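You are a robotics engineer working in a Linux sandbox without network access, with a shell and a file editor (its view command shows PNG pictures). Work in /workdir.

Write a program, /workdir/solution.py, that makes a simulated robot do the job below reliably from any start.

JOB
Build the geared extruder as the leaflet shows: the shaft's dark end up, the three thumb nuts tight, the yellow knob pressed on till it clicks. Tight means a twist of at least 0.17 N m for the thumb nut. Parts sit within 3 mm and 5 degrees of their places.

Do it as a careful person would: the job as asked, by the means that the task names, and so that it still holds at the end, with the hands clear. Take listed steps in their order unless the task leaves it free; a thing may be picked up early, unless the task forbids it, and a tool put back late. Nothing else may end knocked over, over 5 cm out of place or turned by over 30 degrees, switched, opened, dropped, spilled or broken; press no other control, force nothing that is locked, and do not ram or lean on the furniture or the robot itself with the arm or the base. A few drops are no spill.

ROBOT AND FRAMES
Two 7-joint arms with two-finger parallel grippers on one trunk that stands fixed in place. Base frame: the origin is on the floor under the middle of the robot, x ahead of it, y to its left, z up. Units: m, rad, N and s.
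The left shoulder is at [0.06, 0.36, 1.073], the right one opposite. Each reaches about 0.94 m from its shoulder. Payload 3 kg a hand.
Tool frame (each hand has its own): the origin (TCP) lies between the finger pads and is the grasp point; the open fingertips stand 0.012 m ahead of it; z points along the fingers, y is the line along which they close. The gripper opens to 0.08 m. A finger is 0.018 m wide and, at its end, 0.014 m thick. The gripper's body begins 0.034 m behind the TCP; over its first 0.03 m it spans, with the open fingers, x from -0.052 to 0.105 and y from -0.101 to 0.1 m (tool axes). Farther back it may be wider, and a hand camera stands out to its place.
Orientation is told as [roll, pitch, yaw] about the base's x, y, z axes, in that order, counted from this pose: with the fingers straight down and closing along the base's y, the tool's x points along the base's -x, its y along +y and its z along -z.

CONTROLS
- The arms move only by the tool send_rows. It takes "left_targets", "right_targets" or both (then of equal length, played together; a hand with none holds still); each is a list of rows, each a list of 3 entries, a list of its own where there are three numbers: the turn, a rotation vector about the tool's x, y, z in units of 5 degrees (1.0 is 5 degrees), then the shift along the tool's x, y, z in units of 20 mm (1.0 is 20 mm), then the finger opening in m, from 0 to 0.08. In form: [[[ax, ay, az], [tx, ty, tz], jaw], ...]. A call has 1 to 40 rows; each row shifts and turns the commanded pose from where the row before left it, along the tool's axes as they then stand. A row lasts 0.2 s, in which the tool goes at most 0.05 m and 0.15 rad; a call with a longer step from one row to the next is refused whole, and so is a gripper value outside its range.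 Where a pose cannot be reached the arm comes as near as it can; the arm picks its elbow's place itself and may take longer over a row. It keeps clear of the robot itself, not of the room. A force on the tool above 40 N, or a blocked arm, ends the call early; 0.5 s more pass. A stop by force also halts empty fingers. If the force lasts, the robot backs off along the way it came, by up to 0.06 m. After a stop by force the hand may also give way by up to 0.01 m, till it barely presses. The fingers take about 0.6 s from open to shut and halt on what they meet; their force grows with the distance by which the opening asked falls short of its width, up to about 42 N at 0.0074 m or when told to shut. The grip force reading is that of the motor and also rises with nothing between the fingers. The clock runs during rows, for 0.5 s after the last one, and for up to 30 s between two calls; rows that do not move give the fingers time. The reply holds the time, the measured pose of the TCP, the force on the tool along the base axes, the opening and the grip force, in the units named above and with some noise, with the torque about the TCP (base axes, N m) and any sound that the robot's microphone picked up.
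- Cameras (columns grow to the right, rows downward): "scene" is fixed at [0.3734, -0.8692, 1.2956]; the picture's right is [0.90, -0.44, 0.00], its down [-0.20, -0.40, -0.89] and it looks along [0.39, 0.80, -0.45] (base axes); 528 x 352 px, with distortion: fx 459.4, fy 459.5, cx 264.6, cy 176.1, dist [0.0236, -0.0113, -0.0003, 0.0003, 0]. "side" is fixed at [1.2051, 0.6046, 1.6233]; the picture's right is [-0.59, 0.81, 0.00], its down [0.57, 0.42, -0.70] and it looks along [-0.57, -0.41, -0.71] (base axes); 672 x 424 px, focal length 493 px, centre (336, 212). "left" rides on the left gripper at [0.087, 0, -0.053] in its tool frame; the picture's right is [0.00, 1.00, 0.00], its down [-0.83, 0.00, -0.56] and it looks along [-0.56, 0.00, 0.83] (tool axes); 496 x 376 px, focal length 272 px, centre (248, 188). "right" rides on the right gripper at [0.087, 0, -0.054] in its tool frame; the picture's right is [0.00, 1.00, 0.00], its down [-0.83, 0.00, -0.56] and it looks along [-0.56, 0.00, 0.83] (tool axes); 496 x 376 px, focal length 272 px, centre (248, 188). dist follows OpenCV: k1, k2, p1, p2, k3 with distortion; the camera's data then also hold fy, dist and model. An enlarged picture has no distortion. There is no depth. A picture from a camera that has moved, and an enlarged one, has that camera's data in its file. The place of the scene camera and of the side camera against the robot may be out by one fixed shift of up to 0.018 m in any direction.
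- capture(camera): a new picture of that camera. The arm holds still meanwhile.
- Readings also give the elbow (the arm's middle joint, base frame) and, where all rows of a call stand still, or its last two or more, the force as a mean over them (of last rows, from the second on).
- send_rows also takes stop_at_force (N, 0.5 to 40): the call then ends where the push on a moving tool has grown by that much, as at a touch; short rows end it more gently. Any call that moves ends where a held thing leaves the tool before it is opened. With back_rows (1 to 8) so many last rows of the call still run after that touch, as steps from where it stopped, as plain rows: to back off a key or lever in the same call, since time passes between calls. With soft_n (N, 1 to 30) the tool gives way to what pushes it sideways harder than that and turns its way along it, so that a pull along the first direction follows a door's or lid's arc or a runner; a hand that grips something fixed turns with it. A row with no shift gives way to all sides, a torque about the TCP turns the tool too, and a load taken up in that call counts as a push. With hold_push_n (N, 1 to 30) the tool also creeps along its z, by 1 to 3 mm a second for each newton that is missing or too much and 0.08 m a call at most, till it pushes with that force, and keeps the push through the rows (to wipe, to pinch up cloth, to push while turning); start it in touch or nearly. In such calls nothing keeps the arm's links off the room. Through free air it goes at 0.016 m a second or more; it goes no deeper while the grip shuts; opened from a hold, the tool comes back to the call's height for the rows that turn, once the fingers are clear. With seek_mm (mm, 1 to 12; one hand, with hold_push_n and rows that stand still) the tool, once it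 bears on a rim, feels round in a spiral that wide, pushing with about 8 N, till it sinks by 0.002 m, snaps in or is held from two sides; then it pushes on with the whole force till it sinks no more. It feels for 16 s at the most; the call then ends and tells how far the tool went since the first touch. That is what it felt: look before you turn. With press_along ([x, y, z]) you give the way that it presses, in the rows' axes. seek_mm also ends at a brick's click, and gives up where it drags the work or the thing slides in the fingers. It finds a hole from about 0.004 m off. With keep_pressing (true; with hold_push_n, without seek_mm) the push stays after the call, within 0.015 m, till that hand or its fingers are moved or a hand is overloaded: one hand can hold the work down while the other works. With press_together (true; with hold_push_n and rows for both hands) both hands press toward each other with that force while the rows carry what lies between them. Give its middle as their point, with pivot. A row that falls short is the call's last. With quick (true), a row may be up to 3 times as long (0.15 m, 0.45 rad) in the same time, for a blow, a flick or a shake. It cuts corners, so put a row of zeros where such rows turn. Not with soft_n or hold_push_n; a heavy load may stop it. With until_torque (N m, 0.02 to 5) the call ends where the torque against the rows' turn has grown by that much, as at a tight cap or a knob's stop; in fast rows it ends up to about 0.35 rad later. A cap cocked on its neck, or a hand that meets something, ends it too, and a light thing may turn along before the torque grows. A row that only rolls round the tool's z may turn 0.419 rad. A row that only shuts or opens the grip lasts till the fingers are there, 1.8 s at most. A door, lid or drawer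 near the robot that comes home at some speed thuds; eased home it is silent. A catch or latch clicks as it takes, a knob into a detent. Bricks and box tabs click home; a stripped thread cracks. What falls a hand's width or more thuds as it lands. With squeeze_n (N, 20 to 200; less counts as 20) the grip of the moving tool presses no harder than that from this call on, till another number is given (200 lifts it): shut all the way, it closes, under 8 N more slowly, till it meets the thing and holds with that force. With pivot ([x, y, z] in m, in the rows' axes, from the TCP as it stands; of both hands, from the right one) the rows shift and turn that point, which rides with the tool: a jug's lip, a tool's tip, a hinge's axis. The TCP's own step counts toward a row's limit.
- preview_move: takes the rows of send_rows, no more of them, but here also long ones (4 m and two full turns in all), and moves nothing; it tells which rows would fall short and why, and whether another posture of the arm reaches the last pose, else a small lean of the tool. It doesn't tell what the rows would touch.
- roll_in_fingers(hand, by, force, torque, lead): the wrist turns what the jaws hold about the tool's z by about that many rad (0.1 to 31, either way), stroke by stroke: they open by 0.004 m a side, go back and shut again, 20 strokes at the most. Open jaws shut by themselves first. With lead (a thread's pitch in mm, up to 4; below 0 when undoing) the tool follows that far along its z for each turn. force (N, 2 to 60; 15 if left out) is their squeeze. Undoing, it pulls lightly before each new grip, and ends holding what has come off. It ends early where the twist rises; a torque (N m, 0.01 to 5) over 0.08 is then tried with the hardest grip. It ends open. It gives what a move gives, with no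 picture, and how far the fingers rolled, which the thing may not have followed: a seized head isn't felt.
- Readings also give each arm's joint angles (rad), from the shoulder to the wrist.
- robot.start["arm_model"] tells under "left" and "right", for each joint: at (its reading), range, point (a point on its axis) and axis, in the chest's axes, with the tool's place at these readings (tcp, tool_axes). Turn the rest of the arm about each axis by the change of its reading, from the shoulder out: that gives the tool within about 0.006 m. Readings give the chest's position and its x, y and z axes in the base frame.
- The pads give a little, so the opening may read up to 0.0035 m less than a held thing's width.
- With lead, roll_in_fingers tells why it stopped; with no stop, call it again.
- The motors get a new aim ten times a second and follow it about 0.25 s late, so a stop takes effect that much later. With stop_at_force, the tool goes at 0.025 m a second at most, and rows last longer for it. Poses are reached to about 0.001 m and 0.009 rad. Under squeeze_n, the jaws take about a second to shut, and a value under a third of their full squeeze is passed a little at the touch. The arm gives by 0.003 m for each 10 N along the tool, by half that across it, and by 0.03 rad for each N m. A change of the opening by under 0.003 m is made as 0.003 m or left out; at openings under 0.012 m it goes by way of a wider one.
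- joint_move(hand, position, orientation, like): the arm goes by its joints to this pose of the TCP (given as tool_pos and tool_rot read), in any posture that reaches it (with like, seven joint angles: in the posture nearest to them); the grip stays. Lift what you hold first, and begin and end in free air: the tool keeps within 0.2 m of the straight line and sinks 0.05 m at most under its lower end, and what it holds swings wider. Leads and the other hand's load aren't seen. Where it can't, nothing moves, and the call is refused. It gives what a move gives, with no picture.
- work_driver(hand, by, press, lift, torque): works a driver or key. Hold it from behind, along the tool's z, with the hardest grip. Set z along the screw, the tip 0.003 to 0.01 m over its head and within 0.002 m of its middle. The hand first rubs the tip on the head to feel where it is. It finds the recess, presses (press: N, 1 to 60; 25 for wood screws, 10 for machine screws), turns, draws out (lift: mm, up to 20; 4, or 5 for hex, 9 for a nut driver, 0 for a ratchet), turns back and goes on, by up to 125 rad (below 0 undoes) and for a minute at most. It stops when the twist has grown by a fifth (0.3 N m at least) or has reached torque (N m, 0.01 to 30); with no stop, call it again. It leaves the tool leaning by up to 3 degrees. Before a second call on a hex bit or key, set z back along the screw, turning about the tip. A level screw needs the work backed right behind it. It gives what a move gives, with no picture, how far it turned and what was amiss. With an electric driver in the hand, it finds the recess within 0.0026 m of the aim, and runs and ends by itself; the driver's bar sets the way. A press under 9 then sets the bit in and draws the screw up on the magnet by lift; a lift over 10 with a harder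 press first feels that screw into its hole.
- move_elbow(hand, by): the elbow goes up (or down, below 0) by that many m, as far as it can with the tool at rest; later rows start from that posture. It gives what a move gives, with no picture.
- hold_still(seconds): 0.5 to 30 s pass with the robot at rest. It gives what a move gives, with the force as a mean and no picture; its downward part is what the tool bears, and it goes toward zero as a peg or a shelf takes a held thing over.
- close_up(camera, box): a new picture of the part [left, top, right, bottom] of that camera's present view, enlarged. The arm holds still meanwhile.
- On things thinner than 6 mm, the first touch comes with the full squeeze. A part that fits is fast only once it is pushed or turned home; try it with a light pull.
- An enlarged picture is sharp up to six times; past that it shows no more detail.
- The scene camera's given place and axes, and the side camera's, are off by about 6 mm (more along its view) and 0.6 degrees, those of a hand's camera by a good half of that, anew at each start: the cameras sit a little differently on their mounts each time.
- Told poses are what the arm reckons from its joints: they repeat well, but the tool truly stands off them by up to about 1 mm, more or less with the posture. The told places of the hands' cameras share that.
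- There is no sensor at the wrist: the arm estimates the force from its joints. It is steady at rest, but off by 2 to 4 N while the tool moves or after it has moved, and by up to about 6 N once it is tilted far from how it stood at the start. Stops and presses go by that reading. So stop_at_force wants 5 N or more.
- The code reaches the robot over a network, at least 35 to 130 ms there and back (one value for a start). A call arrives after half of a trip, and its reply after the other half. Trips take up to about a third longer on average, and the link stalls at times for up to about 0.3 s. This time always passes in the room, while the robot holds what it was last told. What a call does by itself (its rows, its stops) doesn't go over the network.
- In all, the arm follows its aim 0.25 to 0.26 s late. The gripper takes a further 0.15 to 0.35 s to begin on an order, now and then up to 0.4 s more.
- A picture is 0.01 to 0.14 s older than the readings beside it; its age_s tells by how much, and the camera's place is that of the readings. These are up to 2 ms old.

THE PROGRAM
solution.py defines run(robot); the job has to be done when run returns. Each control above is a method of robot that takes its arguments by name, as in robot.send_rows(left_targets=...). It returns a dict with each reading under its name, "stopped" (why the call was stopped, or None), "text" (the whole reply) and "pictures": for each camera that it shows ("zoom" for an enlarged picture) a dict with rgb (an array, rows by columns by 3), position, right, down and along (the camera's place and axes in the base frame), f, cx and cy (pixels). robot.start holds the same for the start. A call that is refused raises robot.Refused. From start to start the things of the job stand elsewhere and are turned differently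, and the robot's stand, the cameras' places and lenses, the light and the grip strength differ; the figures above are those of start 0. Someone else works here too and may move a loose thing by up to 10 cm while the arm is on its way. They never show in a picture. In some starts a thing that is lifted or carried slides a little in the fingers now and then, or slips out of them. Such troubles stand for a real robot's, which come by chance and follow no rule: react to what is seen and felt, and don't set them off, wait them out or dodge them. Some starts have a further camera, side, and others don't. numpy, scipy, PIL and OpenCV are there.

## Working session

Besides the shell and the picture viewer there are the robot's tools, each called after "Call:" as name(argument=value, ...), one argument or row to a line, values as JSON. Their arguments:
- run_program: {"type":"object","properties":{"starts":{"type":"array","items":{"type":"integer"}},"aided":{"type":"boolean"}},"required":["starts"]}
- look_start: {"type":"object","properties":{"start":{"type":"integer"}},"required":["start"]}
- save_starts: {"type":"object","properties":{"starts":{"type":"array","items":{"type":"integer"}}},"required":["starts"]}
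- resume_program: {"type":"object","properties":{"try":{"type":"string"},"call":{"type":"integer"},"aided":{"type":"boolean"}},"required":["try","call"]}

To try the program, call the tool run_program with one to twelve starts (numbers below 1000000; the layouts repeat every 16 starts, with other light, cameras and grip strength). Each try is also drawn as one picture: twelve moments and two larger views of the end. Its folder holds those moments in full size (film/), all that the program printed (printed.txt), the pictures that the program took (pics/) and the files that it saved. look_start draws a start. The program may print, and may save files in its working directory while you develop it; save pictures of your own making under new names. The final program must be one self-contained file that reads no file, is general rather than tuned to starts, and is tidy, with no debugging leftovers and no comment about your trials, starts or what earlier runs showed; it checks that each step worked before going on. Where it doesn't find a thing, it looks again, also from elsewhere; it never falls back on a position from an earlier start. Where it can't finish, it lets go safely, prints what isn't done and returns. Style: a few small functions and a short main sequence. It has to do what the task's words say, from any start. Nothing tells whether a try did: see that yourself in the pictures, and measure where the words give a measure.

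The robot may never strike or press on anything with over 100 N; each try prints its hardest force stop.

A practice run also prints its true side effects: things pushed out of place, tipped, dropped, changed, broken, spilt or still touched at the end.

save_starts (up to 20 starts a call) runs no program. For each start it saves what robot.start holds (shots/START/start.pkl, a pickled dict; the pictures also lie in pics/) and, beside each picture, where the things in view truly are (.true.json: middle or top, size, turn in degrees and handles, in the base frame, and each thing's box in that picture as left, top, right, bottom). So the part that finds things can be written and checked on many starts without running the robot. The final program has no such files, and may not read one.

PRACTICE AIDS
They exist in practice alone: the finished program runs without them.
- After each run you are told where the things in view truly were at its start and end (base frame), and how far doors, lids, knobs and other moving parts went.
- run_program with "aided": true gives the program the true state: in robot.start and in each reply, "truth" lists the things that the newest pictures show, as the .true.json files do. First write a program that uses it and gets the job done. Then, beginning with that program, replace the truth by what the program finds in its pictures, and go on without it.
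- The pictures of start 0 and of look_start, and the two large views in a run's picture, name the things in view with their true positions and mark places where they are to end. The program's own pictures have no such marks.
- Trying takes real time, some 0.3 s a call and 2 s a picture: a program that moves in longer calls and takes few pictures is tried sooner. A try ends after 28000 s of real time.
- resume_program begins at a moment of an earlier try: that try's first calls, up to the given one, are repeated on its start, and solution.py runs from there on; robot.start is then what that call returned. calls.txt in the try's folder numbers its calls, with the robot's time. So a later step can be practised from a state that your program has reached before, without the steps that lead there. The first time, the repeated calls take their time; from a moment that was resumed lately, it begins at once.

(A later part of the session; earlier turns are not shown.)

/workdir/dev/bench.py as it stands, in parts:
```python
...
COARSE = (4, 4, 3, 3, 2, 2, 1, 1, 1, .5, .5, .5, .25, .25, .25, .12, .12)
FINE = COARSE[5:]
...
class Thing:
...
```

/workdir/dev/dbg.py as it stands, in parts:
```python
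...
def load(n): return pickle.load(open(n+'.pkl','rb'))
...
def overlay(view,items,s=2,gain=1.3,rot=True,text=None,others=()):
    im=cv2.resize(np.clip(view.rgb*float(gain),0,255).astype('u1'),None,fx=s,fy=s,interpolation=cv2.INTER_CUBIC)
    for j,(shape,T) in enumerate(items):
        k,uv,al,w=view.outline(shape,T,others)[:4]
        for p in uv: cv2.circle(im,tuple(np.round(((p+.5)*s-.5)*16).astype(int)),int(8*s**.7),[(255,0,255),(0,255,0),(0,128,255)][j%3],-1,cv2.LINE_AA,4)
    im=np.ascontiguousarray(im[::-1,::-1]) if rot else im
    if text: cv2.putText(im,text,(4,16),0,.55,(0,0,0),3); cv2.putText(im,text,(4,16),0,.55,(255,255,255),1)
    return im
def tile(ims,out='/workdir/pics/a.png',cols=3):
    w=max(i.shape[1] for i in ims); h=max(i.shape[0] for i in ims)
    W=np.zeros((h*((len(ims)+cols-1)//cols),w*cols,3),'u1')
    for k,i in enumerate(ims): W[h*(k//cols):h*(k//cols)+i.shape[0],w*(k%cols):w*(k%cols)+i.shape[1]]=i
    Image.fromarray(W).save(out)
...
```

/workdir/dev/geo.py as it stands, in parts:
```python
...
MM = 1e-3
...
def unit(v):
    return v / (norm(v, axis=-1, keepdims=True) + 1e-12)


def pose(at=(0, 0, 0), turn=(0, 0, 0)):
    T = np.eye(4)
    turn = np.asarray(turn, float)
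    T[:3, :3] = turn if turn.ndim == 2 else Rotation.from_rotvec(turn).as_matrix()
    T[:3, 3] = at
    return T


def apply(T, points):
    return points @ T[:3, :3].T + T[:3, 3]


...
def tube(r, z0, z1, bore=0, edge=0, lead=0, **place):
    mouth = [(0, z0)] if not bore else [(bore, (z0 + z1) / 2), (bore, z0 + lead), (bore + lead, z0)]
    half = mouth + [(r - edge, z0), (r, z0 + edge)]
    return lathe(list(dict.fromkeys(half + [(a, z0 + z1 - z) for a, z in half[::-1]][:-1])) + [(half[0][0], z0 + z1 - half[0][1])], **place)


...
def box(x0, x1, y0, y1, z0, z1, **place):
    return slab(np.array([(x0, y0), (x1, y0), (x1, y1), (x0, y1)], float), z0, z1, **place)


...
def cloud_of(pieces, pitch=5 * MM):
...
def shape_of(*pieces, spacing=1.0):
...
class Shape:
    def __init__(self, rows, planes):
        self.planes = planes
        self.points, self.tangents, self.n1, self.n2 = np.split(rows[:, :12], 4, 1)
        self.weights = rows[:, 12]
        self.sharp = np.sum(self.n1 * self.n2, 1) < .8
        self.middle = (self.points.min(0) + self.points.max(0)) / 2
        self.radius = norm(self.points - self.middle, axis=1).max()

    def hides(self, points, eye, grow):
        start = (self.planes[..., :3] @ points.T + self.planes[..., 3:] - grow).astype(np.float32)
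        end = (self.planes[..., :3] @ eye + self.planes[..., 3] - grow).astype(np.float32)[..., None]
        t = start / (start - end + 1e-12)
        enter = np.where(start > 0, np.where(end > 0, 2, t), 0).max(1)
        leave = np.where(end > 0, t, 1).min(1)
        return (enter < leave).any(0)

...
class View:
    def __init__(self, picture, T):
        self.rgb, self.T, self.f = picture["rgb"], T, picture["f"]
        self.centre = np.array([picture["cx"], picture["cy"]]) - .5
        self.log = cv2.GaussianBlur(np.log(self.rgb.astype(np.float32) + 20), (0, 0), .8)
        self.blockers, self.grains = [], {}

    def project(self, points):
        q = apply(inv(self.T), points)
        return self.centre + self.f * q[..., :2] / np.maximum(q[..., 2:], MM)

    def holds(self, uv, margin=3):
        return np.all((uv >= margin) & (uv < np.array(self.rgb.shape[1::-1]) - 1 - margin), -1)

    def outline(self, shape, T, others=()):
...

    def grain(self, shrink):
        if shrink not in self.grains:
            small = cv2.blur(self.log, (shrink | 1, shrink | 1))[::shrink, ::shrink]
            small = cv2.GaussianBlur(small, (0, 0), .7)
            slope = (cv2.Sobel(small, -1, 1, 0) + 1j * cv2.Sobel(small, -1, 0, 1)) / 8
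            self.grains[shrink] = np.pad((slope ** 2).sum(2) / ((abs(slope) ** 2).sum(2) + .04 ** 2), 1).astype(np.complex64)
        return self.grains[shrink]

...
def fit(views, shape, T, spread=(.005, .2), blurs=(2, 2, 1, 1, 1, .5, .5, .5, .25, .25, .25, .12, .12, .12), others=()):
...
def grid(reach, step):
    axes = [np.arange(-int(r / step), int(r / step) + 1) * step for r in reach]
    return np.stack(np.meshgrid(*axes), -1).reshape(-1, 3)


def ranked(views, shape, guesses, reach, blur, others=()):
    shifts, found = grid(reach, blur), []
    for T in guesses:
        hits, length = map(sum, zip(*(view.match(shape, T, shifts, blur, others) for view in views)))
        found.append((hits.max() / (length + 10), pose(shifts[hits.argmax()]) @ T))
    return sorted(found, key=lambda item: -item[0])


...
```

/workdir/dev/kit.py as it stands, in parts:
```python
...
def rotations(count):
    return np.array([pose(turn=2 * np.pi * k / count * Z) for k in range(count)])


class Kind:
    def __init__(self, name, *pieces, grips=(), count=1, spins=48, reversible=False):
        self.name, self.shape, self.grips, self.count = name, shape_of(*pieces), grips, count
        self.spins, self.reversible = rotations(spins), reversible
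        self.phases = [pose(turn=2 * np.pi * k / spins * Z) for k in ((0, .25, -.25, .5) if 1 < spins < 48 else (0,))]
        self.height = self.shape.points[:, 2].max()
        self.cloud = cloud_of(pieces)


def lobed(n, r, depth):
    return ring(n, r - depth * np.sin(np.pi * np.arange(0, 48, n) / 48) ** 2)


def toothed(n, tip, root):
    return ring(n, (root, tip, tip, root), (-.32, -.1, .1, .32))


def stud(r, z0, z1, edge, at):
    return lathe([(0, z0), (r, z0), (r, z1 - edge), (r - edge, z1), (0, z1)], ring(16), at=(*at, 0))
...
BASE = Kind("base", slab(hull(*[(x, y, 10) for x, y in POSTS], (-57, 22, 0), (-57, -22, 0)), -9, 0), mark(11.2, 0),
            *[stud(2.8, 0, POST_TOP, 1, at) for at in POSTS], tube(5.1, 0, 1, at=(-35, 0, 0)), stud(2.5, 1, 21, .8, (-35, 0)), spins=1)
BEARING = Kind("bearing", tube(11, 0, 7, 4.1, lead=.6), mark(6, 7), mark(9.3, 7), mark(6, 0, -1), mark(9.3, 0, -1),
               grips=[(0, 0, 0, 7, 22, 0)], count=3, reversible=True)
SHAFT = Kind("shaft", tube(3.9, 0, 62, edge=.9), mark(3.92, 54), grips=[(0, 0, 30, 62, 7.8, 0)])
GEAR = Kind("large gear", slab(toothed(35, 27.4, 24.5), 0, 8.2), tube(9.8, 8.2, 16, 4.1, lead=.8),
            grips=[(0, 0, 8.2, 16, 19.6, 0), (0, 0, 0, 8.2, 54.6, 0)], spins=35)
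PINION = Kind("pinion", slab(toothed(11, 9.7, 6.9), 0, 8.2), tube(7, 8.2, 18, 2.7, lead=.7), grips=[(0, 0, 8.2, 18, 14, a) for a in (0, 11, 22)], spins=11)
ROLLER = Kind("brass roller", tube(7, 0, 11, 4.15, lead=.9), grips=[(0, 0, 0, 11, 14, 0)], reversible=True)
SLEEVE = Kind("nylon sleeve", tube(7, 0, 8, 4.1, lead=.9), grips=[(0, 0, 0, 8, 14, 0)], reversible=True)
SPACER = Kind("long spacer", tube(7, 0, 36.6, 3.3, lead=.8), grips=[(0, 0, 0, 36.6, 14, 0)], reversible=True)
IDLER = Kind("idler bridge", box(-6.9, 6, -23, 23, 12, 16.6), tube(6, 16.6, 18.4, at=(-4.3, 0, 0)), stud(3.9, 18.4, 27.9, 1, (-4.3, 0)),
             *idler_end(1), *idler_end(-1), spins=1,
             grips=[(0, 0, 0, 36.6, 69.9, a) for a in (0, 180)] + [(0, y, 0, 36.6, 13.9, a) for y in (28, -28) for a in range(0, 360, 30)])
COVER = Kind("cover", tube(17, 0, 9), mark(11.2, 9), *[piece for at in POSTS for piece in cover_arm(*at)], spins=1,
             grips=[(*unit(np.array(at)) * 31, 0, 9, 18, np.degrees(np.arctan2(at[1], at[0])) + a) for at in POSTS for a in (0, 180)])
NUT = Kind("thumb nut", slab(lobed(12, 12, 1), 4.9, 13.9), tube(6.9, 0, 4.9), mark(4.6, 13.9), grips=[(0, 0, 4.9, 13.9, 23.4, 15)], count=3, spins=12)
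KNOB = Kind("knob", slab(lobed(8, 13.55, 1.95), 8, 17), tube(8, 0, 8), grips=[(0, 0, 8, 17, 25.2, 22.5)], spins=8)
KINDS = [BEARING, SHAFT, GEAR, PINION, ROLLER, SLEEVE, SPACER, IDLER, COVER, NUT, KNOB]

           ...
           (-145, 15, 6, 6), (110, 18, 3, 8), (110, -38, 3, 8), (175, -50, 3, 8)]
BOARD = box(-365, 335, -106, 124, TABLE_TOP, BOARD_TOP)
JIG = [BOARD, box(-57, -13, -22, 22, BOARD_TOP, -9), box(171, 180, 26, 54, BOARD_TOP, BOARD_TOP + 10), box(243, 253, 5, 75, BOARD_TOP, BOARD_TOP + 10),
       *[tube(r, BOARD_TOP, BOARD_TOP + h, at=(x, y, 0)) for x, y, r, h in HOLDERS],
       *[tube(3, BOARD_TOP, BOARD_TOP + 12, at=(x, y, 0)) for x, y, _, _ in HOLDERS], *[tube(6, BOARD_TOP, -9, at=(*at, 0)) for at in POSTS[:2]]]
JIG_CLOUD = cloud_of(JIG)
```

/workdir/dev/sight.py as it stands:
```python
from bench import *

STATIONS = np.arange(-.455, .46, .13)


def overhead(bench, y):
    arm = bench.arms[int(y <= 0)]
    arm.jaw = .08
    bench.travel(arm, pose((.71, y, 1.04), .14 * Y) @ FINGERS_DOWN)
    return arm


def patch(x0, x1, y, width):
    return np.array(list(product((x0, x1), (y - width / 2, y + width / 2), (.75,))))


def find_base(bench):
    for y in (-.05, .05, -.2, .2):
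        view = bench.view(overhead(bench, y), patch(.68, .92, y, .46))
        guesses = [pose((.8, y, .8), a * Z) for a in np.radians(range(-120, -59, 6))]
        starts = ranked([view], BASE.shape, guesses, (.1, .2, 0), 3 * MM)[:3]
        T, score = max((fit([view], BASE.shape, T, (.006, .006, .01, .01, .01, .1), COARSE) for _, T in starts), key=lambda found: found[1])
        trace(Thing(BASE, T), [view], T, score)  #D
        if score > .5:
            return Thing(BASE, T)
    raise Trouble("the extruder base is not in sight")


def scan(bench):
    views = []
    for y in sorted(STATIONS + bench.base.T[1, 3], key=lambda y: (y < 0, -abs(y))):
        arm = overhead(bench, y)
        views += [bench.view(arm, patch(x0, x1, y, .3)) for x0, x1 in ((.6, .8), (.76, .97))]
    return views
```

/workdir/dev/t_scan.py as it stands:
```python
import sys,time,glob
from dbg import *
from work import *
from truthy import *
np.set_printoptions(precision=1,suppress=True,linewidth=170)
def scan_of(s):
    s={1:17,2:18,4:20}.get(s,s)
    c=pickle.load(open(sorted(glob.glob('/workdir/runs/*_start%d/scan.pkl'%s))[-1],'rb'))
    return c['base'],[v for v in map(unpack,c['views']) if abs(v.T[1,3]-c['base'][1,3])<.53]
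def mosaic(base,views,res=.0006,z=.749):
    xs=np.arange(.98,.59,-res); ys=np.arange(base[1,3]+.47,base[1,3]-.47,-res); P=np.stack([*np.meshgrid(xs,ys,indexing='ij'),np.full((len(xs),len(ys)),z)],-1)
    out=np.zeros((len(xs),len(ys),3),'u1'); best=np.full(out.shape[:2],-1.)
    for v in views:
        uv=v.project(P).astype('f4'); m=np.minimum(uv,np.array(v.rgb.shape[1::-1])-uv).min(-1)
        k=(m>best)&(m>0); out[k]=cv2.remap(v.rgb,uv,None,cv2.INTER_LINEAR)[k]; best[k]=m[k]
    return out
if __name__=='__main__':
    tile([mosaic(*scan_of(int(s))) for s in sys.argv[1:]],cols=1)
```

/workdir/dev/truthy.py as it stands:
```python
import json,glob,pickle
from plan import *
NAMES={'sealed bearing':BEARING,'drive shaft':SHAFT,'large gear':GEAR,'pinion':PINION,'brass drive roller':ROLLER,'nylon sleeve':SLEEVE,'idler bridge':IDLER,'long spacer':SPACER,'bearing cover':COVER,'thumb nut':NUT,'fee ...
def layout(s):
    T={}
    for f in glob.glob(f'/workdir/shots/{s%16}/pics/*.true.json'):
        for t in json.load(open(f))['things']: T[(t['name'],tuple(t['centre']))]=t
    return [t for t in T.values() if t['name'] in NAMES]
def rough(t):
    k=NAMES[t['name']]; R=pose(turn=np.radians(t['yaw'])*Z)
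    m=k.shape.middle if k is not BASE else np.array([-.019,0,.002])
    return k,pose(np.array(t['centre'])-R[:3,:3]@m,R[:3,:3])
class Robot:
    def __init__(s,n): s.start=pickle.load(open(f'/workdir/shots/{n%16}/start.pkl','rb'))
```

```bash
cd /workdir/dev; (python t_pose.py 0 1 2 3 4 7 8 > /tmp/p1.txt &  python t_pose.py 9 10 11 12 13 14 15 > /tmp/p2.txt; wait); python - <<'E'
import pickle,numpy as np,collections
np.set_printoptions(precision=2,suppress=True,linewidth=170)
D=collections.defaultdict(list)
for s in range(16):
    for n,T,sc,c in pickle.load(open('/tmp/ref%d.pkl'%s,'rb')): D[n].append([c[0]-c[1],c[1]-c[2],c[1],sc])
for n,v in D.items():
    v=np.array(v); print('%-13s'%n,'med',np.median(v,0),'min',v.min(0),'max',v.max(0))
E
cat /tmp/p1.txt /tmp/p2.txt | awk '{ if (match($0,/fit 0\.[0-5]/)) {x=substr($0,RSTART,9); if (x ~ /fit 0\.[0-5][0-9] /) print}}' | cut -c1-130
```

```text
bearing       med [0.3  0.06 4.85 0.79] min [0.18 0.02 4.59 0.68] max [0.45 0.14 5.04 0.89]
shaft         med [0.1  0.19 4.52 0.67] min [0.07 0.15 4.4  0.62] max [0.17 0.23 4.68 0.72]
large gear    med [0.55 0.53 4.84 0.67] min [0.46 0.28 4.53 0.57] max [0.6  0.64 4.93 0.75]
pinion        med [0.18 0.67 4.73 0.65] min [0.15 0.55 4.52 0.46] max [0.25 1.05 4.83 0.72]
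brass roller  med [0.21 0.57 4.5  0.73] min [0.16 0.41 4.2  0.55] max [0.35 0.86 4.82 0.79]
nylon sleeve  med [0.08 0.11 4.89 0.63] min [0.02 0.06 4.7  0.55] max [0.11 0.15 5.05 0.7 ]
idler bridge  med [0.54 0.48 4.6  0.66] min [0.47 0.31 4.13 0.5 ] max [0.63 0.69 4.77 0.71]
long spacer   med [0.14 0.26 4.78 0.65] min [0.03 0.03 4.38 0.5 ] max [0.22 0.34 4.89 0.75]
cover         med [-0.62 -0.    4.97  0.82] min [-0.67 -0.06  4.9   0.73] max [-0.57  0.03  5.08  0.88]
thumb nut     med [0.06 0.09 4.2  0.73] min [0.01 0.   3.75 0.44] max [0.15 0.31 4.5  0.83]
knob          med [0.18 0.8  5.14 0.72] min [0.15 0.68 4.8  0.62] max [0.22 1.23 5.27 0.78]
1 pinion        2 1 rank 0.29 fit 0.55 d [0.2 0.9 0.1] tilt 2/0 low 8.9 tint 0.19 0.58 4.75 3.8 ms/view/guess, fit 0.1s
1 nylon sleeve  3 1 rank 0.62 fit 0.59 d [0.8 1.3 0.9] tilt 2/0 low 17.2 tint 0.10 0.14 4.78 3.2 ms/view/guess, fit 0.0s
4 nylon sleeve  3 1 rank 0.63 fit 0.59 d [-0.   0.3  0.2] tilt 1/0 low 16.7 tint 0.04 0.09 4.87 3.3 ms/view/guess, fit 0.0s
7 nylon sleeve  2 1 rank 0.65 fit 0.56 d [ 0.7 -0.2  1.2] tilt 1/0 low 17.6 tint 0.10 0.12 5.05 2.2 ms/view/guess, fit 0.0s
10 large gear    2 1 rank 0.14 fit 0.57 d [ 0.5 -0.5 -0.7] tilt 1/0 low 7.9 tint 0.47 0.35 4.89 6.9 ms/view/guess, fit 0.3s
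10 idler bridge  2 24 rank 0.28 fit 0.59 d [ 0.7 -0.8 -0.7] tilt 0/0 low 7.8 tint 0.50 0.37 4.77 4.7 ms/view/guess, fit 0.2s
10 long spacer   4 1 rank 0.65 fit 0.58 d [-0.4 -0.9 -0.5] tilt 4/0 low 9.4 tint 0.19 0.32 4.87 3.2 ms/view/guess, fit 0.0s
10 thumb nut     3 6 rank 0.53 fit 0.44 d [-1.5 -1.7 -5.9] tilt 18/16 low -4.0 tint 0.05 0.09 4.04 1.2 ms/view/guess, fit 0.3s
11 large gear    2 1 rank 0.08 fit 0.59 d [ 0.3 -0.4 -0. ] tilt 0/0 low 8.5 tint 0.57 0.54 4.84 4.8 ms/view/guess, fit 0.3s
11 brass roller  4 1 rank 0.75 fit 0.55 d [-0.1 -0.1  0.8] tilt 15/0 low 9.2 tint 0.28 0.71 4.68 2.5 ms/view/guess, fit 0.0s
11 nylon sleeve  2 1 rank 0.64 fit 0.55 d [ 0.3 -0.6  0.4] tilt 2/0 low 16.7 tint 0.06 0.09 5.04 2.3 ms/view/guess, fit 0.0s
13 pinion        2 23 rank 0.33 fit 0.46 d [0.9 0.9 1.6] tilt 97/106 low 1.3 tint 0.17 0.96 4.73 1.3 ms/view/guess, fit 0.2s
13 nylon sleeve  3 1 rank 0.63 fit 0.57 d [ 0.2 -0.2  1.2] tilt 0/0 low 17.8 tint 0.05 0.07 4.94 2.9 ms/view/guess, fit 0.0s
13 idler bridge  2 24 rank 0.37 fit 0.50 d [0.  1.2 2.5] tilt 1/0 low 10.2 tint 0.47 0.32 4.68 4.2 ms/view/guess, fit 0.2s
13 thumb nut     2 6 rank 0.52 fit 0.59 d [ 2.4  0.1 -1.8] tilt 19/17 low -0.1 tint 0.04 0.07 3.96 1.4 ms/view/guess, fit 0.2s
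```

```bash
cd /workdir/dev; python - <<'E'
p='kit.py'; s=open(p).read()
s=s.replace('''    def __init__(self, name, *pieces, grips=(), count=1, spins=48, reversible=False):
        self.name, self.shape, self.grips, self.count = name, shape_of(*pieces), grips, count
''','''    def __init__(self, name, tint, *pieces, grips=(), count=1, spins=48, reversible=False):
        self.name, self.tint, self.shape, self.grips, self.count = name, np.array(tint), shape_of(*pieces), grips, count
''')
s=s.replace('''        self.cloud = cloud_of(pieces)
''','''        self.cloud = cloud_of(pieces)
        if len(self.phases) > 1:
            rim = pieces[0][0][:, :3] / MM
            pieces = tube(norm(rim[:, :2], axis=1).mean(), rim[:, 2].min(), rim[:, 2].max()), *pieces[1:]
        self.rough = shape_of(*pieces, spacing=2)
        leans = np.radians(range(0, 91 if reversible else 181 if spins > 1 else 360, 15))
        self.attitudes = np.vstack([rotations(max(1, round(24 * np.sin(a))) if spins > 1 else 24) @ pose(turn=a * Y) for a in leans])

    def likeness(self, colours):
        tint = colours @ np.array([[1, 0, 0], [-1, 1, 1], [0, -1, 0]], np.float32)
        return np.exp(-.5 * np.sum(((tint - self.tint) / (.13, .13 + .15 * self.tint[1], .4)) ** 2, -1))
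''')
for n,t in dict(base=(-.62,0,4.9),bearing=(.3,.06,4.85),shaft=(.1,.17,4.5),pinion=(.2,.78,4.7),cover=(-.62,0,4.95),knob=(.18,.9,5.1),**{'large gear':(.54,.5,4.8),'brass roller':(.23,.66,4.5),'nylon sleeve':(.07,.1,4.95),'idler bridge':(.55,.5,4.55),'long spacer':(.12,.2,4.7),'thumb nut':(.06,.08,4.05)}).items():
    assert 'Kind("%s", '%n in s
    s=s.replace('Kind("%s", '%n,'Kind("%s", %s, '%(n,str(t).replace('0.','.')))
s=s.replace("KINDS = [BEARING, SHAFT, GEAR, PINION, ROLLER, SLEEVE, SPACER, IDLER, COVER, NUT, KNOB]","KINDS = [COVER, GEAR, IDLER, KNOB, BEARING, NUT, PINION, SPACER, SHAFT, ROLLER, SLEEVE]")
open(p,'w').write(s)
p='geo.py'; s=open(p).read()
s=s.replace('''    def grain(self, shrink):''','''    def colours(self, shape, T):
        eye, middle = self.T[:3, 3], apply(T, shape.middle)
        behind = middle + shape.radius * (unit(middle - eye) + grid((1, 1, 0), .08) @ self.T[:3, :3].T)
        uv = self.project(behind)
        u, v = np.rint(uv[shape.hides(apply(inv(T), behind), apply(inv(T), eye), -.7 * MM) & self.holds(uv)]).astype(int).T
        return self.log[v, u]

    def grain(self, shrink):''')
open(p,'w').write(s)
E
cat >> sight.py <<'E'


def clues(views, floor):
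    maps, seen = {kind: 0 for kind in KINDS}, 0
    for view in views:
        uv = view.project(floor).astype(np.float32)
        flat = cv2.remap(view.log, uv, None, cv2.INTER_LINEAR, borderMode=cv2.BORDER_REPLICATE)
        slope = (cv2.Sobel(flat, -1, 1, 0) + 1j * cv2.Sobel(flat, -1, 0, 1)) / 8
        energy = (abs(slope) ** 2).sum(2)
        grain = (slope ** 2).sum(2) / (energy + .06 ** 2)
        corner = (gaussian_filter(energy / (energy + .06 ** 2), 3) - abs(gaussian_filter(grain, 3))) * view.holds(uv, 8)
        seen = seen + view.holds(uv, 8)
        for kind in KINDS:
            maps[kind] = maps[kind] + corner * kind.likeness(flat)
    return {kind: gaussian_filter(clue / np.maximum(seen, 1), kind.shape.radius / 3 / CELL) for kind, clue in maps.items()}


def peaks(clue, floor, count):
    tops = np.argwhere(clue == maximum_filter(clue, 11))
    tops = tops[np.argsort(-clue[tuple(tops.T)])[:count]]
    return floor[tuple(tops.T)]
E
sed -i 's/^from bench import \*/from bench import *\nfrom scipy.ndimage import gaussian_filter, maximum_filter/; s/^STATIONS = .*/&\nCELL = 1.5 * MM/' sight.py
cat > t_spots.py <<'E'
from t_scan import *
for s in map(int,sys.argv[1:]):
    base,views=scan_of(s); t0=time.time()
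    floor=apply(base,np.stack([*np.meshgrid(np.arange(-.52,.52,CELL),np.arange(-.2,.16,CELL)),np.full((240,694),-.041)],-1))
    C=clues(views,floor); ref=pickle.load(open('/tmp/ref%d.pkl'%s,'rb')); out=[]
    for k in KINDS:
        P=peaks(C[k],floor,60); o=[]
        for n,T,_,_ in ref:
            if n==k.name:
                d=norm((P-apply(T,k.shape.middle))[:,:2],axis=1); j=np.flatnonzero(d<max(.008,k.shape.radius*.8))
                o.append('%d:%.0f'%(j[0],d[j[0]]/MM) if len(j) else 'NONE%.0f'%(d.min()/MM))
        out.append(k.name.split()[-1][:4]+' '+','.join(o))
    print(s,' | '.join(out),'%.1fs'%(time.time()-t0))
E
(python t_spots.py 0 1 2 3 4 5 6 7 > /tmp/p1.txt &  python t_spots.py 8 9 10 11 12 13 14 15 > /tmp/p2.txt; wait); cat /tmp/p1.txt /tmp/p2.txt
```

```text
0 cove 0:26 | gear 1:5 | brid 0:12 | knob 2:3 | bear 3:5,0:5,2:6 | nut 4:9,2:7,NONE11 | pini 0:0 | spac 2:4 | shaf 0:4 | roll 0:5 | slee 2:3 1.5s
1 cove 0:26 | gear 0:5 | brid 1:24 | knob 1:5 | bear 1:6,2:4,0:5 | nut 3:11,0:4,4:9 | pini 0:1 | spac 0:4 | shaf 0:2 | roll 3:4 | slee 5:2 1.5s
2 cove 0:27 | gear 0:5 | brid 1:22 | knob 1:4 | bear 0:5,1:2,2:5 | nut NONE12,NONE11,2:4 | pini 0:2 | spac 2:1 | shaf 0:2 | roll 6:4 | slee 5:1 1.5s
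3 cove 0:26 | gear 0:2 | brid 1:22 | knob 1:4 | bear 0:5,2:4,1:5 | nut 5:8,0:4,1:7 | pini 0:4 | spac 2:1 | shaf 0:4 | roll 1:2 | slee 3:5 1.5s
4 cove 0:27 | gear 2:2 | brid 1:14 | knob 1:3 | bear 2:5,0:4,1:7 | nut 3:8,4:6,2:6 | pini 0:1 | spac 1:3 | shaf 0:4 | roll 1:7 | slee 2:2 1.5s
5 cove 0:26 | gear 0:8 | brid 1:19 | knob 1:3 | bear 0:6,1:6,3:7 | nut NONE15,4:8,5:10 | pini 0:2 | spac 1:3 | shaf 0:4 | roll 3:5 | slee 4:3 1.5s
6 cove 0:28 | gear 0:3 | brid 1:24 | knob 1:4 | bear 0:3,1:4,2:6 | nut 2:9,7:5,0:5 | pini 0:1 | spac NONE16 | shaf 0:2 | roll 2:2 | slee 2:2 1.5s
7 cove 0:26 | gear 0:6 | brid 1:25 | knob 1:1 | bear 0:4,1:3,2:4 | nut 0:3,2:9,4:10 | pini 0:1 | spac 3:2 | shaf 0:2 | roll 2:4 | slee 4:2 1.5s
8 cove 1:27 | gear 0:8 | brid 1:14 | knob 1:2 | bear 0:7,2:6,4:6 | nut 4:11,2:10,6:8 | pini 0:4 | spac 0:6 | shaf 0:3 | roll 3:3 | slee 3:2 1.5s
9 cove 0:27 | gear 2:7 | brid 0:16 | knob 2:4 | bear 0:6,3:4,2:7 | nut NONE12,0:10,NONE12 | pini 0:2 | spac 5:5 | shaf 0:4 | roll 1:2 | slee 4:2 1.5s
10 cove 0:27 | gear 2:2 | brid 0:23 | knob 2:5 | bear 0:4,1:3,2:4 | nut 4:11,0:10,7:7 | pini 0:4 | spac 2:4 | shaf 0:2 | roll 1:1 | slee 5:0 1.5s
11 cove 0:28 | gear 0:4 | brid 1:22 | knob 1:3 | bear 1:4,2:6,0:5 | nut 3:10,0:11,4:6 | pini 2:4 | spac 6:3 | shaf 0:3 | roll 0:2 | slee 2:2 1.7s
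12 cove 0:27 | gear 2:2 | brid 0:31 | knob 2:5 | bear 0:3,1:2,2:4 | nut 1:10,5:8,2:3 | pini 2:3 | spac 0:7 | shaf 0:3 | roll 0:2 | slee 7:2 1.5s
13 cove 1:25 | gear 0:3 | brid 1:25 | knob 1:4 | bear 0:5,3:4,1:4 | nut 1:8,7:8,0:9 | pini 0:3 | spac 0:4 | shaf 0:3 | roll 3:2 | slee 2:2 1.5s
14 cove 0:26 | gear 1:5 | brid 0:15 | knob 2:2 | bear 1:5,0:4,2:3 | nut 1:9,6:7,NONE12 | pini 0:1 | spac 2:4 | shaf 0:2 | roll NONE10 | slee 5:1 1.5s
15 cove 0:27 | gear 2:1 | brid 0:24 | knob 1:1 | bear 2:4,1:5,0:5 | nut 3:7,4:7,8:7 | pini 0:1 | spac 57:14 | shaf 0:3 | roll 2:5 | slee 2:3 1.5s
```

```bash
cd /workdir/dev; cat >> sight.py <<'E'


def locate(views, kind, spot, reach, others):
    views = sorted((v for v in views if v.holds(v.project(spot), 10)), key=lambda v: norm(v.project(spot) - v.centre))[:4]
    if len(views) < 2:
        return 0, pose(spot)
    guesses = pose(spot) @ kind.attitudes @ pose(-kind.shape.middle)
    blur = max(1.5 * MM, reach / 14)
    guesses = [T for _, T in ranked(views[:2], kind.rough, guesses, (reach, reach, .009), blur)[:12]]
    guesses = [fit(views, kind.rough, T, (.004, .2), COARSE[3:9], others) for T in guesses]
    guesses = [T @ phase for T, _ in sorted(guesses, key=lambda found: -found[1])[:3] for phase in kind.phases]
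    T, score = max((fit(views, kind.shape, T, (.003, .1), FINE[1:-2], others) for T in guesses), key=lambda found: found[1])
    colour = np.median(np.vstack([v.colours(kind.shape, T) for v in views]), 0)
    return score, T, kind.likeness(colour)
E
cat > t_loc.py <<'E'
from t_scan import *
for s in map(int,sys.argv[1:]):
    base,views=scan_of(s); t0=time.time()
    floor=apply(base,np.stack([*np.meshgrid(np.arange(-.52,.52,CELL),np.arange(-.2,.16,CELL)),np.full((240,694),-.041)],-1))
    C=clues(views,floor); ref=pickle.load(open('/tmp/ref%d.pkl'%s,'rb')); things=[Thing(BASE,base)]
    for k in KINDS:
        t1=time.time(); P=peaks(C[k],floor,60); o=[]
        taken=np.vstack([apply(t.T,t.kind.cloud) for t in things])
        P=[p for p in P if norm(taken[:,:2]-p[:2],axis=1).min()>.006][:k.count+4]
        R=[(T,apply(T,k.shape.middle)) for n,T,_,_ in ref if n==k.name]; hit=set()
        for p in P:
            sc,T,*lk=locate(views,k,p,k.shape.radius*.9,[(t.kind.shape,t.T) for t in things if norm(t.middle-p)<.09]); m=apply(T,k.shape.middle)
            d=[norm(m-c) for _,c in R]; j=int(np.argmin(d)); ang=np.degrees(np.arccos(np.clip((abs if k.reversible else float)(T[:3,2]@R[j][0][:3,2]),-1,1)))
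            ok=d[j]<.004 and ang<12
            if ok: hit.add(j)
            o.append(('*' if ok else '~%d/%d~'%(d[j]/MM,ang) if d[j]<.02 else '')+'%.2f/%.2f'%(sc,lk[0] if lk else 0))
        things+=[Thing(k,T) for T,_ in R]
        print(s,'%-7s'%k.name.split()[-1],'MISS' if len(hit)<k.count else '    ',' '.join(o),'%.0fs'%(time.time()-t1),flush=True)
E
(python t_loc.py 5 6 > /tmp/p1.txt &  python t_loc.py 13 15 > /tmp/p2.txt; wait); cat /tmp/p1.txt /tmp/p2.txt | sort -k2,2 -s
```

```text
5 bearing      *0.86/0.89 *0.85/0.80 *0.85/0.89 *0.86/0.79 0.73/0.14 0.63/0.08 0.44/0.18 5s
6 bearing      *0.73/0.97 *0.74/0.98 *0.73/0.94 *0.74/0.97 0.69/0.16 0.45/0.20 0.67/0.18 4s
13 bearing MISS *0.72/0.87 *0.72/0.92 *0.72/0.87 ~1/12~0.69/0.61 0.45/0.26 0.45/0.25 0.41/0.19 4s
15 bearing      *0.77/0.93 *0.75/0.95 *0.77/0.96 *0.75/0.93 0.43/0.23 0.46/0.21 0.28/0.17 5s
5 bridge       *0.62/0.64 *0.71/0.64 0.36/0.00 0.38/0.00 0.38/0.00 25s
6 bridge       *0.65/0.68 *0.64/0.66 0.31/0.02 0.34/0.01 0.36/0.01 26s
13 bridge       *0.50/0.55 *0.50/0.51 0.37/0.00 0.27/0.00 0.32/0.00 25s
15 bridge       *0.68/0.62 *0.68/0.70 0.35/0.00 0.35/0.00 0.36/0.00 26s
5 cover   MISS ~0/179~0.88/0.87 0.70/0.00 0.73/0.00 0.66/0.04 0.71/0.00 11s
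6 cover   MISS ~0/179~0.87/0.88 ~0/179~0.87/0.90 0.64/0.00 0.63/0.00 0.64/0.00 12s
13 cover   MISS ~0/179~0.76/0.94 ~0/179~0.81/0.93 0.68/0.00 0.39/0.00 0.62/0.00 11s
15 cover   MISS ~0/179~0.86/0.90 ~0/179~0.86/0.88 0.67/0.00 0.65/0.00 0.57/0.03 12s
5 gear    MISS ~8/179~0.75/0.99 0.34/0.01 0.51/0.00 0.21/0.00 0.15/0.00 10s
6 gear    MISS ~7/179~0.66/0.85 0.29/0.11 0.32/0.03 0.26/0.03 0.26/0.02 9s
13 gear    MISS ~7/179~0.63/1.00 0.28/0.48 0.23/0.14 0.15/0.01 0.16/0.01 10s
15 gear    MISS 0.38/0.00 0.33/0.12 ~7/179~0.69/0.42 0.33/0.00 0.15/0.01 10s
5 knob         0.33/0.03 *0.78/0.78 0.37/0.43 0.00/0.00 0.24/0.00 3s
6 knob         0.37/0.18 *0.74/0.85 0.34/0.44 0.36/0.09 0.00/0.00 4s
13 knob         0.31/0.28 *0.62/0.81 0.36/0.39 0.22/0.00 0.50/0.00 4s
15 knob         0.35/0.12 *0.78/0.98 0.38/0.46 0.22/0.00 0.00/0.00 4s
5 nut          0.48/0.51 *0.69/0.74 *0.83/0.88 *0.78/0.77 0.33/0.55 0.37/0.08 0.29/0.05 7s
6 nut          *0.73/0.88 0.44/0.53 *0.71/0.76 *0.72/0.74 *0.80/0.65 0.32/0.03 0.18/0.02 8s
13 nut     MISS *0.59/0.96 ~4/29~0.42/0.90 0.43/0.48 0.40/0.51 *0.71/0.71 0.39/0.25 0.42/0.21 7s
15 nut          0.47/0.92 0.44/0.47 *0.80/0.78 *0.73/0.77 *0.73/0.76 *0.81/0.72 *0.81/0.72 7s
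5 pinion       *0.66/0.70 0.38/0.74 0.43/0.08 0.00/0.00 0.25/0.12 4s
6 pinion       *0.62/0.87 0.35/0.98 0.40/0.54 0.00/0.00 0.45/0.08 4s
13 pinion  MISS ~2/98~0.35/0.86 0.28/0.82 0.43/0.20 0.00/0.00 0.46/0.03 3s
15 pinion       *0.63/0.60 0.35/0.88 0.38/0.12 0.00/0.00 0.46/0.05 4s
5 roller       0.48/0.71 *0.73/0.60 0.73/0.03 0.00/0.00 0.52/0.03 1s
6 roller       0.46/0.92 *0.72/0.90 0.00/0.00 0.56/0.03 0.63/0.05 2s
13 roller       0.41/0.78 *0.69/0.87 0.50/0.26 0.00/0.00 0.61/0.02 1s
15 roller       0.43/0.61 *0.74/0.68 0.64/0.00 0.00/0.00 0.65/0.02 2s
5 shaft   MISS ~4/8~0.66/0.91 0.70/0.00 0.51/0.58 0.60/0.00 0.33/0.60 4s
6 shaft   MISS 0.52/0.01 0.47/0.42 0.42/0.49 0.60/0.00 0.34/0.72 4s
13 shaft   MISS ~8/170~0.47/0.95 0.45/0.60 0.73/0.01 0.32/0.01 0.39/0.12 4s
15 shaft   MISS ~8/1~0.50/1.00 0.48/0.65 0.40/0.37 0.36/0.12 0.46/0.50 4s
5 sleeve       0.79/0.93 0.80/0.95 0.69/0.86 0.79/0.85 *0.66/0.88 2s
6 sleeve       0.64/0.79 0.72/0.77 *0.60/1.00 0.68/0.78 0.64/0.73 2s
13 sleeve       0.54/0.71 *0.57/0.97 0.50/0.45 0.50/0.50 0.38/0.92 2s
15 sleeve       0.65/0.86 *0.62/0.96 0.49/0.86 0.36/0.93 0.45/0.06 2s
5 spacer       0.73/0.48 *0.67/0.82 0.54/0.92 0.81/0.27 0.41/0.48 3s
6 spacer  MISS 0.60/0.94 0.55/0.26 0.70/0.40 0.72/0.37 0.34/0.91 3s
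13 spacer       *0.68/0.94 0.54/0.89 0.36/0.47 0.28/0.84 0.44/0.58 3s
15 spacer  MISS 0.55/0.94 0.73/0.37 0.37/0.54 0.52/0.85 0.22/0.62 3s
```

```bash
cd /workdir/dev; python - <<'E'
s=open('sight.py').read()
i=s.index('def locate(')
s=s[:i]+'''def locate(views, kind, spot, reach, others):
    views = sorted((v for v in views if v.holds(v.project(spot), 10)), key=lambda v: norm(v.project(spot) - v.centre))[:4]
    if len(views) < 2:
        return 0, 0, pose(spot)

    def fitted(shape, guesses, *args):
        fits = [fit(views, shape, T, *args, others) for T in guesses]
        lengths = [sum(v.outline(shape, T, others)[3].sum() for v in views) for T, _ in fits]
        return sorted((((score - CHANCE) * length, score, T) for (T, score), length in zip(fits, lengths)), key=lambda found: -found[0])

    guesses = [pose(spot - apply(A, kind.shape.middle) * (1, 1, 0) - apply(A, kind.cloud)[:, 2].min() * Z) @ A for A in kind.attitudes]
    guesses = ranked(views[:2], kind.rough, guesses, (reach, reach, .0105), max(1.5 * MM, reach / 14))
    guesses = fitted(kind.rough, [T for _, T in guesses[:16]], (.004, .2), COARSE[3:9])
    guesses = [T @ phase for _, _, T in guesses[:4] for phase in kind.phases]
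    weight, score, T = fitted(kind.shape, guesses, (.003, .1), FINE[1:-2])[0]
    colour = np.median(np.vstack([v.colours(kind.shape, T) for v in views]), 0)
    locate.views = views  #D
    return score, kind.likeness(colour), T
'''
s=s.replace("CELL = 1.5 * MM","CELL, CHANCE = 1.5 * MM, .3")
open('sight.py','w').write(s)
s=open('geo.py').read()
s=s.replace("found.append((hits.max() / (length + 10), pose(shifts[hits.argmax()]) @ T))","found.append((hits.max() / np.sqrt(length + 10), pose(shifts[hits.argmax()]) @ T))")
open('geo.py','w').write(s)
s=open('kit.py').read()
s=s.replace("BOARD = box(-365, 335,","BOARD = box(-362, 338,")
s=s.replace("JIG_CLOUD = cloud_of(JIG)","JIG_CLOUD, JIG_SHAPE = cloud_of(JIG), shape_of(*JIG, spacing=2)")
open('kit.py','w').write(s)
E
cat > t_loc.py <<'E'
from t_scan import *
def crop(v,shape,T,text,others=(),n=50):
    im=overlay(v,[(shape,T)],s=2,others=others,rot=False); u,w=((v.project(apply(T,shape.middle))+.5)*2).astype(int); im=np.pad(im,((2*n,2*n),(2*n,2*n),(0,0)))[max(0,w+n):w+3*n,max(0,u+n):u+3*n][::-1,::-1]
    im=cv2.resize(np.ascontiguousarray(im),(150,150)); cv2.putText(im,text,(2,12),0,.4,(255,255,255),1); return im
names=sys.argv[1].split(','); ims=[]
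for s in map(int,sys.argv[2:]):
    base,views=scan_of(s); t0=time.time()
    floor=apply(base,np.stack([*np.meshgrid(np.arange(-.52,.52,CELL),np.arange(-.2,.16,CELL)),np.full((240,694),-.041)],-1))
    C=clues(views,floor); ref=pickle.load(open('/tmp/ref%d.pkl'%s,'rb')); things=[Thing(BASE,base)]
    for k in KINDS:
        t1=time.time(); P=peaks(C[k],floor,60)-.008*Z; o=[]
        taken=np.vstack([apply(t.T,t.kind.cloud) for t in things])
        P=[p for p in P if norm(taken[:,:2]-p[:2],axis=1).min()>.006][:k.count+4]
        R=[(T,apply(T,k.shape.middle)) for n,T,_,_ in ref if n==k.name]; hit=set()
        for p in P if k.name.split()[-1] in names or 'all' in names else []:
            others=[(t.kind.shape,t.T) for t in things if norm(t.middle-p)<.09]
            sc,lk,T=locate(views,k,p,k.shape.radius*.9,others); m=apply(T,k.shape.middle)
            d=[norm(m-c) for _,c in R]; j=int(np.argmin(d)); ang=np.degrees(np.arccos(np.clip((abs if k.reversible else float)(T[:3,2]@R[j][0][:3,2]),-1,1)))
            ok=d[j]<.004 and ang<12
            if ok: hit.add(j)
            o.append(('*' if ok else '~%d/%d~'%(d[j]/MM,ang) if d[j]<.02 else '')+'%.2f/%.2f'%(sc,lk))
            if sc*lk>.3: ims.append(crop(locate.views[0],k.shape,T,'%d %s %s z%d'%(s,k.name.split()[-1][:3],o[-1],(apply(T,k.cloud)[:,2].min()-.74)/MM),others))
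        things+=[Thing(k,T) for T,_ in R]
        if o: print(s,'%-7s'%k.name.split()[-1],'MISS' if len(hit)<k.count else '    ',' '.join(o),'%.0fs'%(time.time()-t1),flush=True)
tile(ims,cols=9)
E
python t_loc.py sleeve,spacer,shaft,pinion 5 6 13 15
```

```text
5 pinion       *0.66/0.68 0.31/0.82 0.43/0.08 0.00/0.00 0.43/0.03 5s
5 spacer       0.84/0.43 *0.67/0.82 0.45/0.61 0.82/0.33 0.42/0.46 4s
5 shaft        *0.58/0.75 0.63/0.00 0.26/0.35 0.41/0.54 0.32/0.60 5s
5 sleeve       0.61/0.91 0.80/0.94 0.76/0.91 0.80/0.85 *0.66/0.82 2s
6 pinion       *0.63/0.88 0.34/0.98 0.41/0.53 0.00/0.00 0.45/0.08 6s
6 spacer  MISS 0.45/0.47 0.46/0.63 0.61/0.40 0.65/0.34 0.30/0.55 4s
6 shaft        *0.66/0.88 0.39/0.17 0.41/0.49 0.49/0.42 0.31/0.36 5s
6 sleeve       0.69/0.83 0.72/0.77 *0.60/0.99 0.70/0.74 0.62/0.70 2s
13 pinion  MISS ~4/73~0.40/0.85 0.34/0.85 0.44/0.21 0.00/0.00 0.46/0.04 5s
13 spacer       *0.68/0.94 0.51/0.82 0.33/0.62 0.28/0.81 0.51/0.50 4s
13 shaft   MISS ~4/8~0.57/0.96 0.23/0.36 0.73/0.01 0.49/0.82 0.36/0.13 5s
13 sleeve       0.59/0.75 *0.57/0.97 0.49/0.45 0.49/0.50 0.39/0.92 3s
15 pinion       *0.63/0.63 0.36/0.88 0.44/0.20 0.00/0.00 0.46/0.05 6s
15 spacer  MISS 0.53/0.74 0.66/0.35 0.36/0.69 0.48/0.87 0.22/0.74 4s
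15 shaft        *0.54/1.00 0.24/0.35 0.40/0.37 0.45/0.04 0.53/0.91 5s
15 sleeve       0.64/0.89 *0.62/0.96 0.50/0.87 0.36/0.92 0.44/0.06 3s
```

View /workdir/pics/a.png

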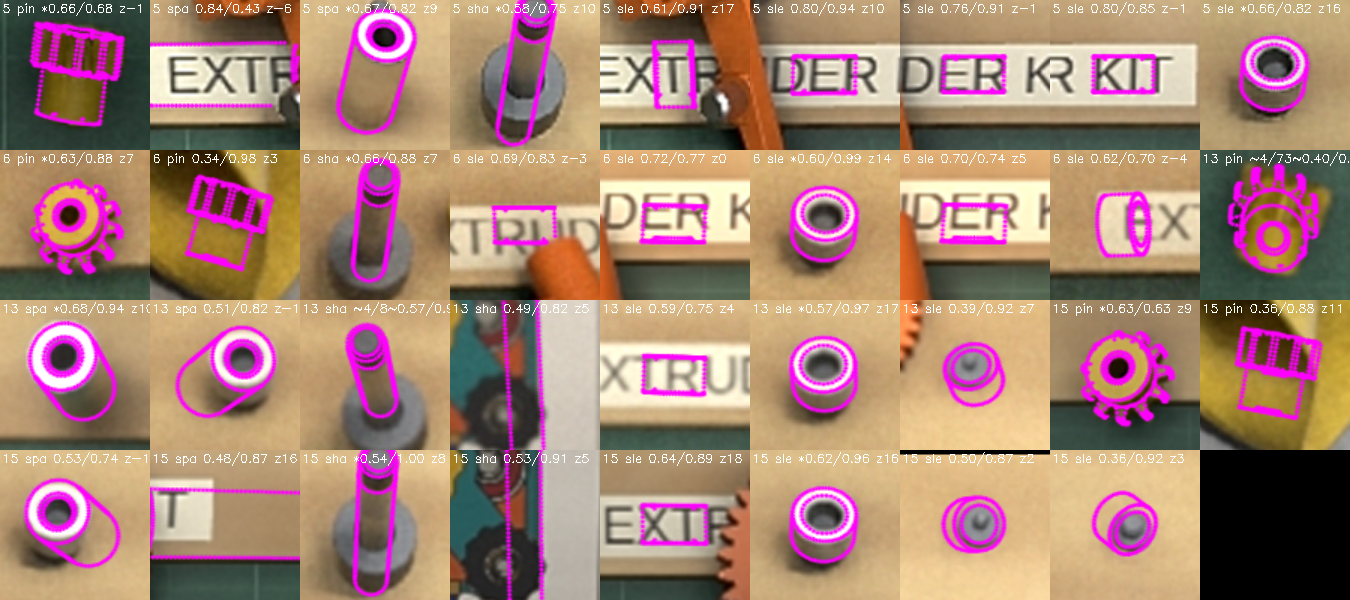

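```bash
cd /workdir/dev; cat > t_spots.py <<'E'
from t_scan import *
import sight
for s in map(int,sys.argv[1:]):
    base,views=scan_of(s); t0=time.time()
    floor=apply(base,np.stack([*np.meshgrid(np.arange(-.52,.52,CELL),np.arange(-.2,.15,CELL)),np.full((234,694),-.045)],-1))
    C=clues(views,floor); ref=pickle.load(open('/tmp/ref%d.pkl'%s,'rb')); out=[]; things=[Thing(BASE,base)]
    for k in KINDS:
        P=peaks(C[k],floor,90); o=[]
        taken=np.vstack([apply(t.T,t.kind.cloud) for t in things])
        P=np.array([p for p in P if norm(taken[:,:2]-p[:2],axis=1).min()>.006])
        for n,T,_,_ in ref:
            if n==k.name:
                d=norm((P-apply(T,k.shape.middle))[:,:2],axis=1); j=np.flatnonzero(d<k.shape.radius+.002)
                o.append('%d:%.0f'%(j[0],d[j[0]]/MM) if len(j) else 'NONE%.0f'%(d.min()/MM)); things.append(Thing(k,T))
        out.append(k.name.split()[-1][:4]+' '+','.join(o))
    print(s,' | '.join(out),'%.1fs'%(time.time()-t0))
E
sed -i 's/maps\[kind\] = maps\[kind\] + corner \* kind.likeness(flat)/maps[kind] = maps[kind] + corner * np.sqrt(kind.likeness(flat))/' sight.py
(python t_spots.py 0 1 2 3 4 5 6 7 > /tmp/p1.txt &  python t_spots.py 8 9 10 11 12 13 14 15 > /tmp/p2.txt; wait); cat /tmp/p1.txt /tmp/p2.txt
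```

```text
0 cove 0:27 | gear 1:8 | brid 0:12 | knob 2:4 | bear 1:1,0:2,2:2 | nut 3:10,2:6,1:8 | pini 0:1 | spac 2:4 | shaf 0:5 | roll 0:3 | slee 4:4 1.7s
1 cove 0:27 | gear 0:8 | brid 0:24 | knob 1:6 | bear 0:2,1:1,2:1 | nut 2:9,1:3,3:8 | pini 0:1 | spac 0:4 | shaf 0:3 | roll 0:3 | slee 2:4 1.7s
2 cove 0:26 | gear 0:7 | brid 0:22 | knob 1:2 | bear 0:3,1:2,3:1 | nut 2:10,3:10,1:1 | pini 0:2 | spac 1:2 | shaf 0:3 | roll 0:4 | slee 3:4 1.6s
3 cove 0:27 | gear 0:5 | brid 0:23 | knob 1:5 | bear 0:2,1:2,2:2 | nut 3:8,0:2,1:6 | pini 0:1 | spac 1:1 | shaf 0:5 | roll 0:2 | slee 2:5 1.6s
4 cove 0:28 | gear 2:1 | brid 0:33 | knob 1:3 | bear 0:4,1:2,2:2 | nut 1:8,3:4,2:4 | pini 0:0 | spac 1:2 | shaf 0:4 | roll 0:5 | slee 2:2 1.6s
5 cove 0:26 | gear 0:9 | brid 0:20 | knob 1:3 | bear 1:2,2:1,4:2 | nut 1:12,2:7,3:7 | pini 0:3 | spac 3:5 | shaf 1:5 | roll 0:5 | slee 3:3 1.6s
6 cove 0:27 | gear 0:5 | brid 0:24 | knob 2:3 | bear 0:2,1:1,2:1 | nut 2:9,5:4,0:5 | pini 0:0 | spac 16:18 | shaf 0:2 | roll 0:1 | slee 4:2 1.6s
7 cove 0:27 | gear 2:9 | brid 0:25 | knob 1:1 | bear 0:3,1:3,2:2 | nut 1:1,2:8,3:8 | pini 0:1 | spac 4:1 | shaf 0:3 | roll 0:4 | slee 2:5 1.6s
8 cove 0:26 | gear 2:9 | brid 0:33 | knob 1:2 | bear 0:2,1:2,2:4 | nut 3:8,1:10,4:7 | pini 0:2 | spac 0:5 | shaf 0:3 | roll 0:3 | slee 3:3 1.6s
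9 cove 0:27 | gear 2:11 | brid 0:28 | knob 2:4 | bear 1:1,2:1,3:1 | nut 3:9,1:10,2:8 | pini 0:2 | spac 5:4 | shaf 0:5 | roll 0:2 | slee 4:5 1.7s
10 cove 0:26 | gear 2:2 | brid 0:23 | knob 1:3 | bear 0:1,1:2,2:2 | nut 2:9,0:7,3:6 | pini 0:1 | spac 2:3 | shaf 0:3 | roll 0:2 | slee 1:4 1.7s
11 cove 0:27 | gear 0:5 | brid 0:23 | knob 2:3 | bear 0:3,1:4,2:1 | nut 2:7,1:9,3:4 | pini 1:2 | spac 4:4 | shaf 0:4 | roll 0:1 | slee 1:5 1.9s
12 cove 0:26 | gear 2:3 | brid 0:31 | knob 2:5 | bear 0:2,1:2,2:3 | nut 2:7,3:7,1:1 | pini 1:3 | spac 1:4 | shaf 0:3 | roll 0:1 | slee 3:5 1.7s
13 cove 0:26 | gear 0:6 | brid 0:24 | knob 1:5 | bear 0:1,2:2,1:4 | nut 1:7,4:6,2:6 | pini 0:3 | spac 0:3 | shaf 0:4 | roll 0:2 | slee 1:4 1.6s
14 cove 0:27 | gear 2:4 | brid 0:15 | knob 1:3 | bear 0:1,1:1,2:1 | nut 2:9,3:6,0:9 | pini 0:1 | spac 4:4 | shaf 0:2 | roll 0:7 | slee 2:4 1.7s
15 cove 0:27 | gear 2:1 | brid 0:25 | knob 1:3 | bear 2:1,1:1,0:1 | nut 1:6,2:7,4:5 | pini 0:1 | spac 9:19 | shaf 0:3 | roll 0:4 | slee 2:3 1.7s
```

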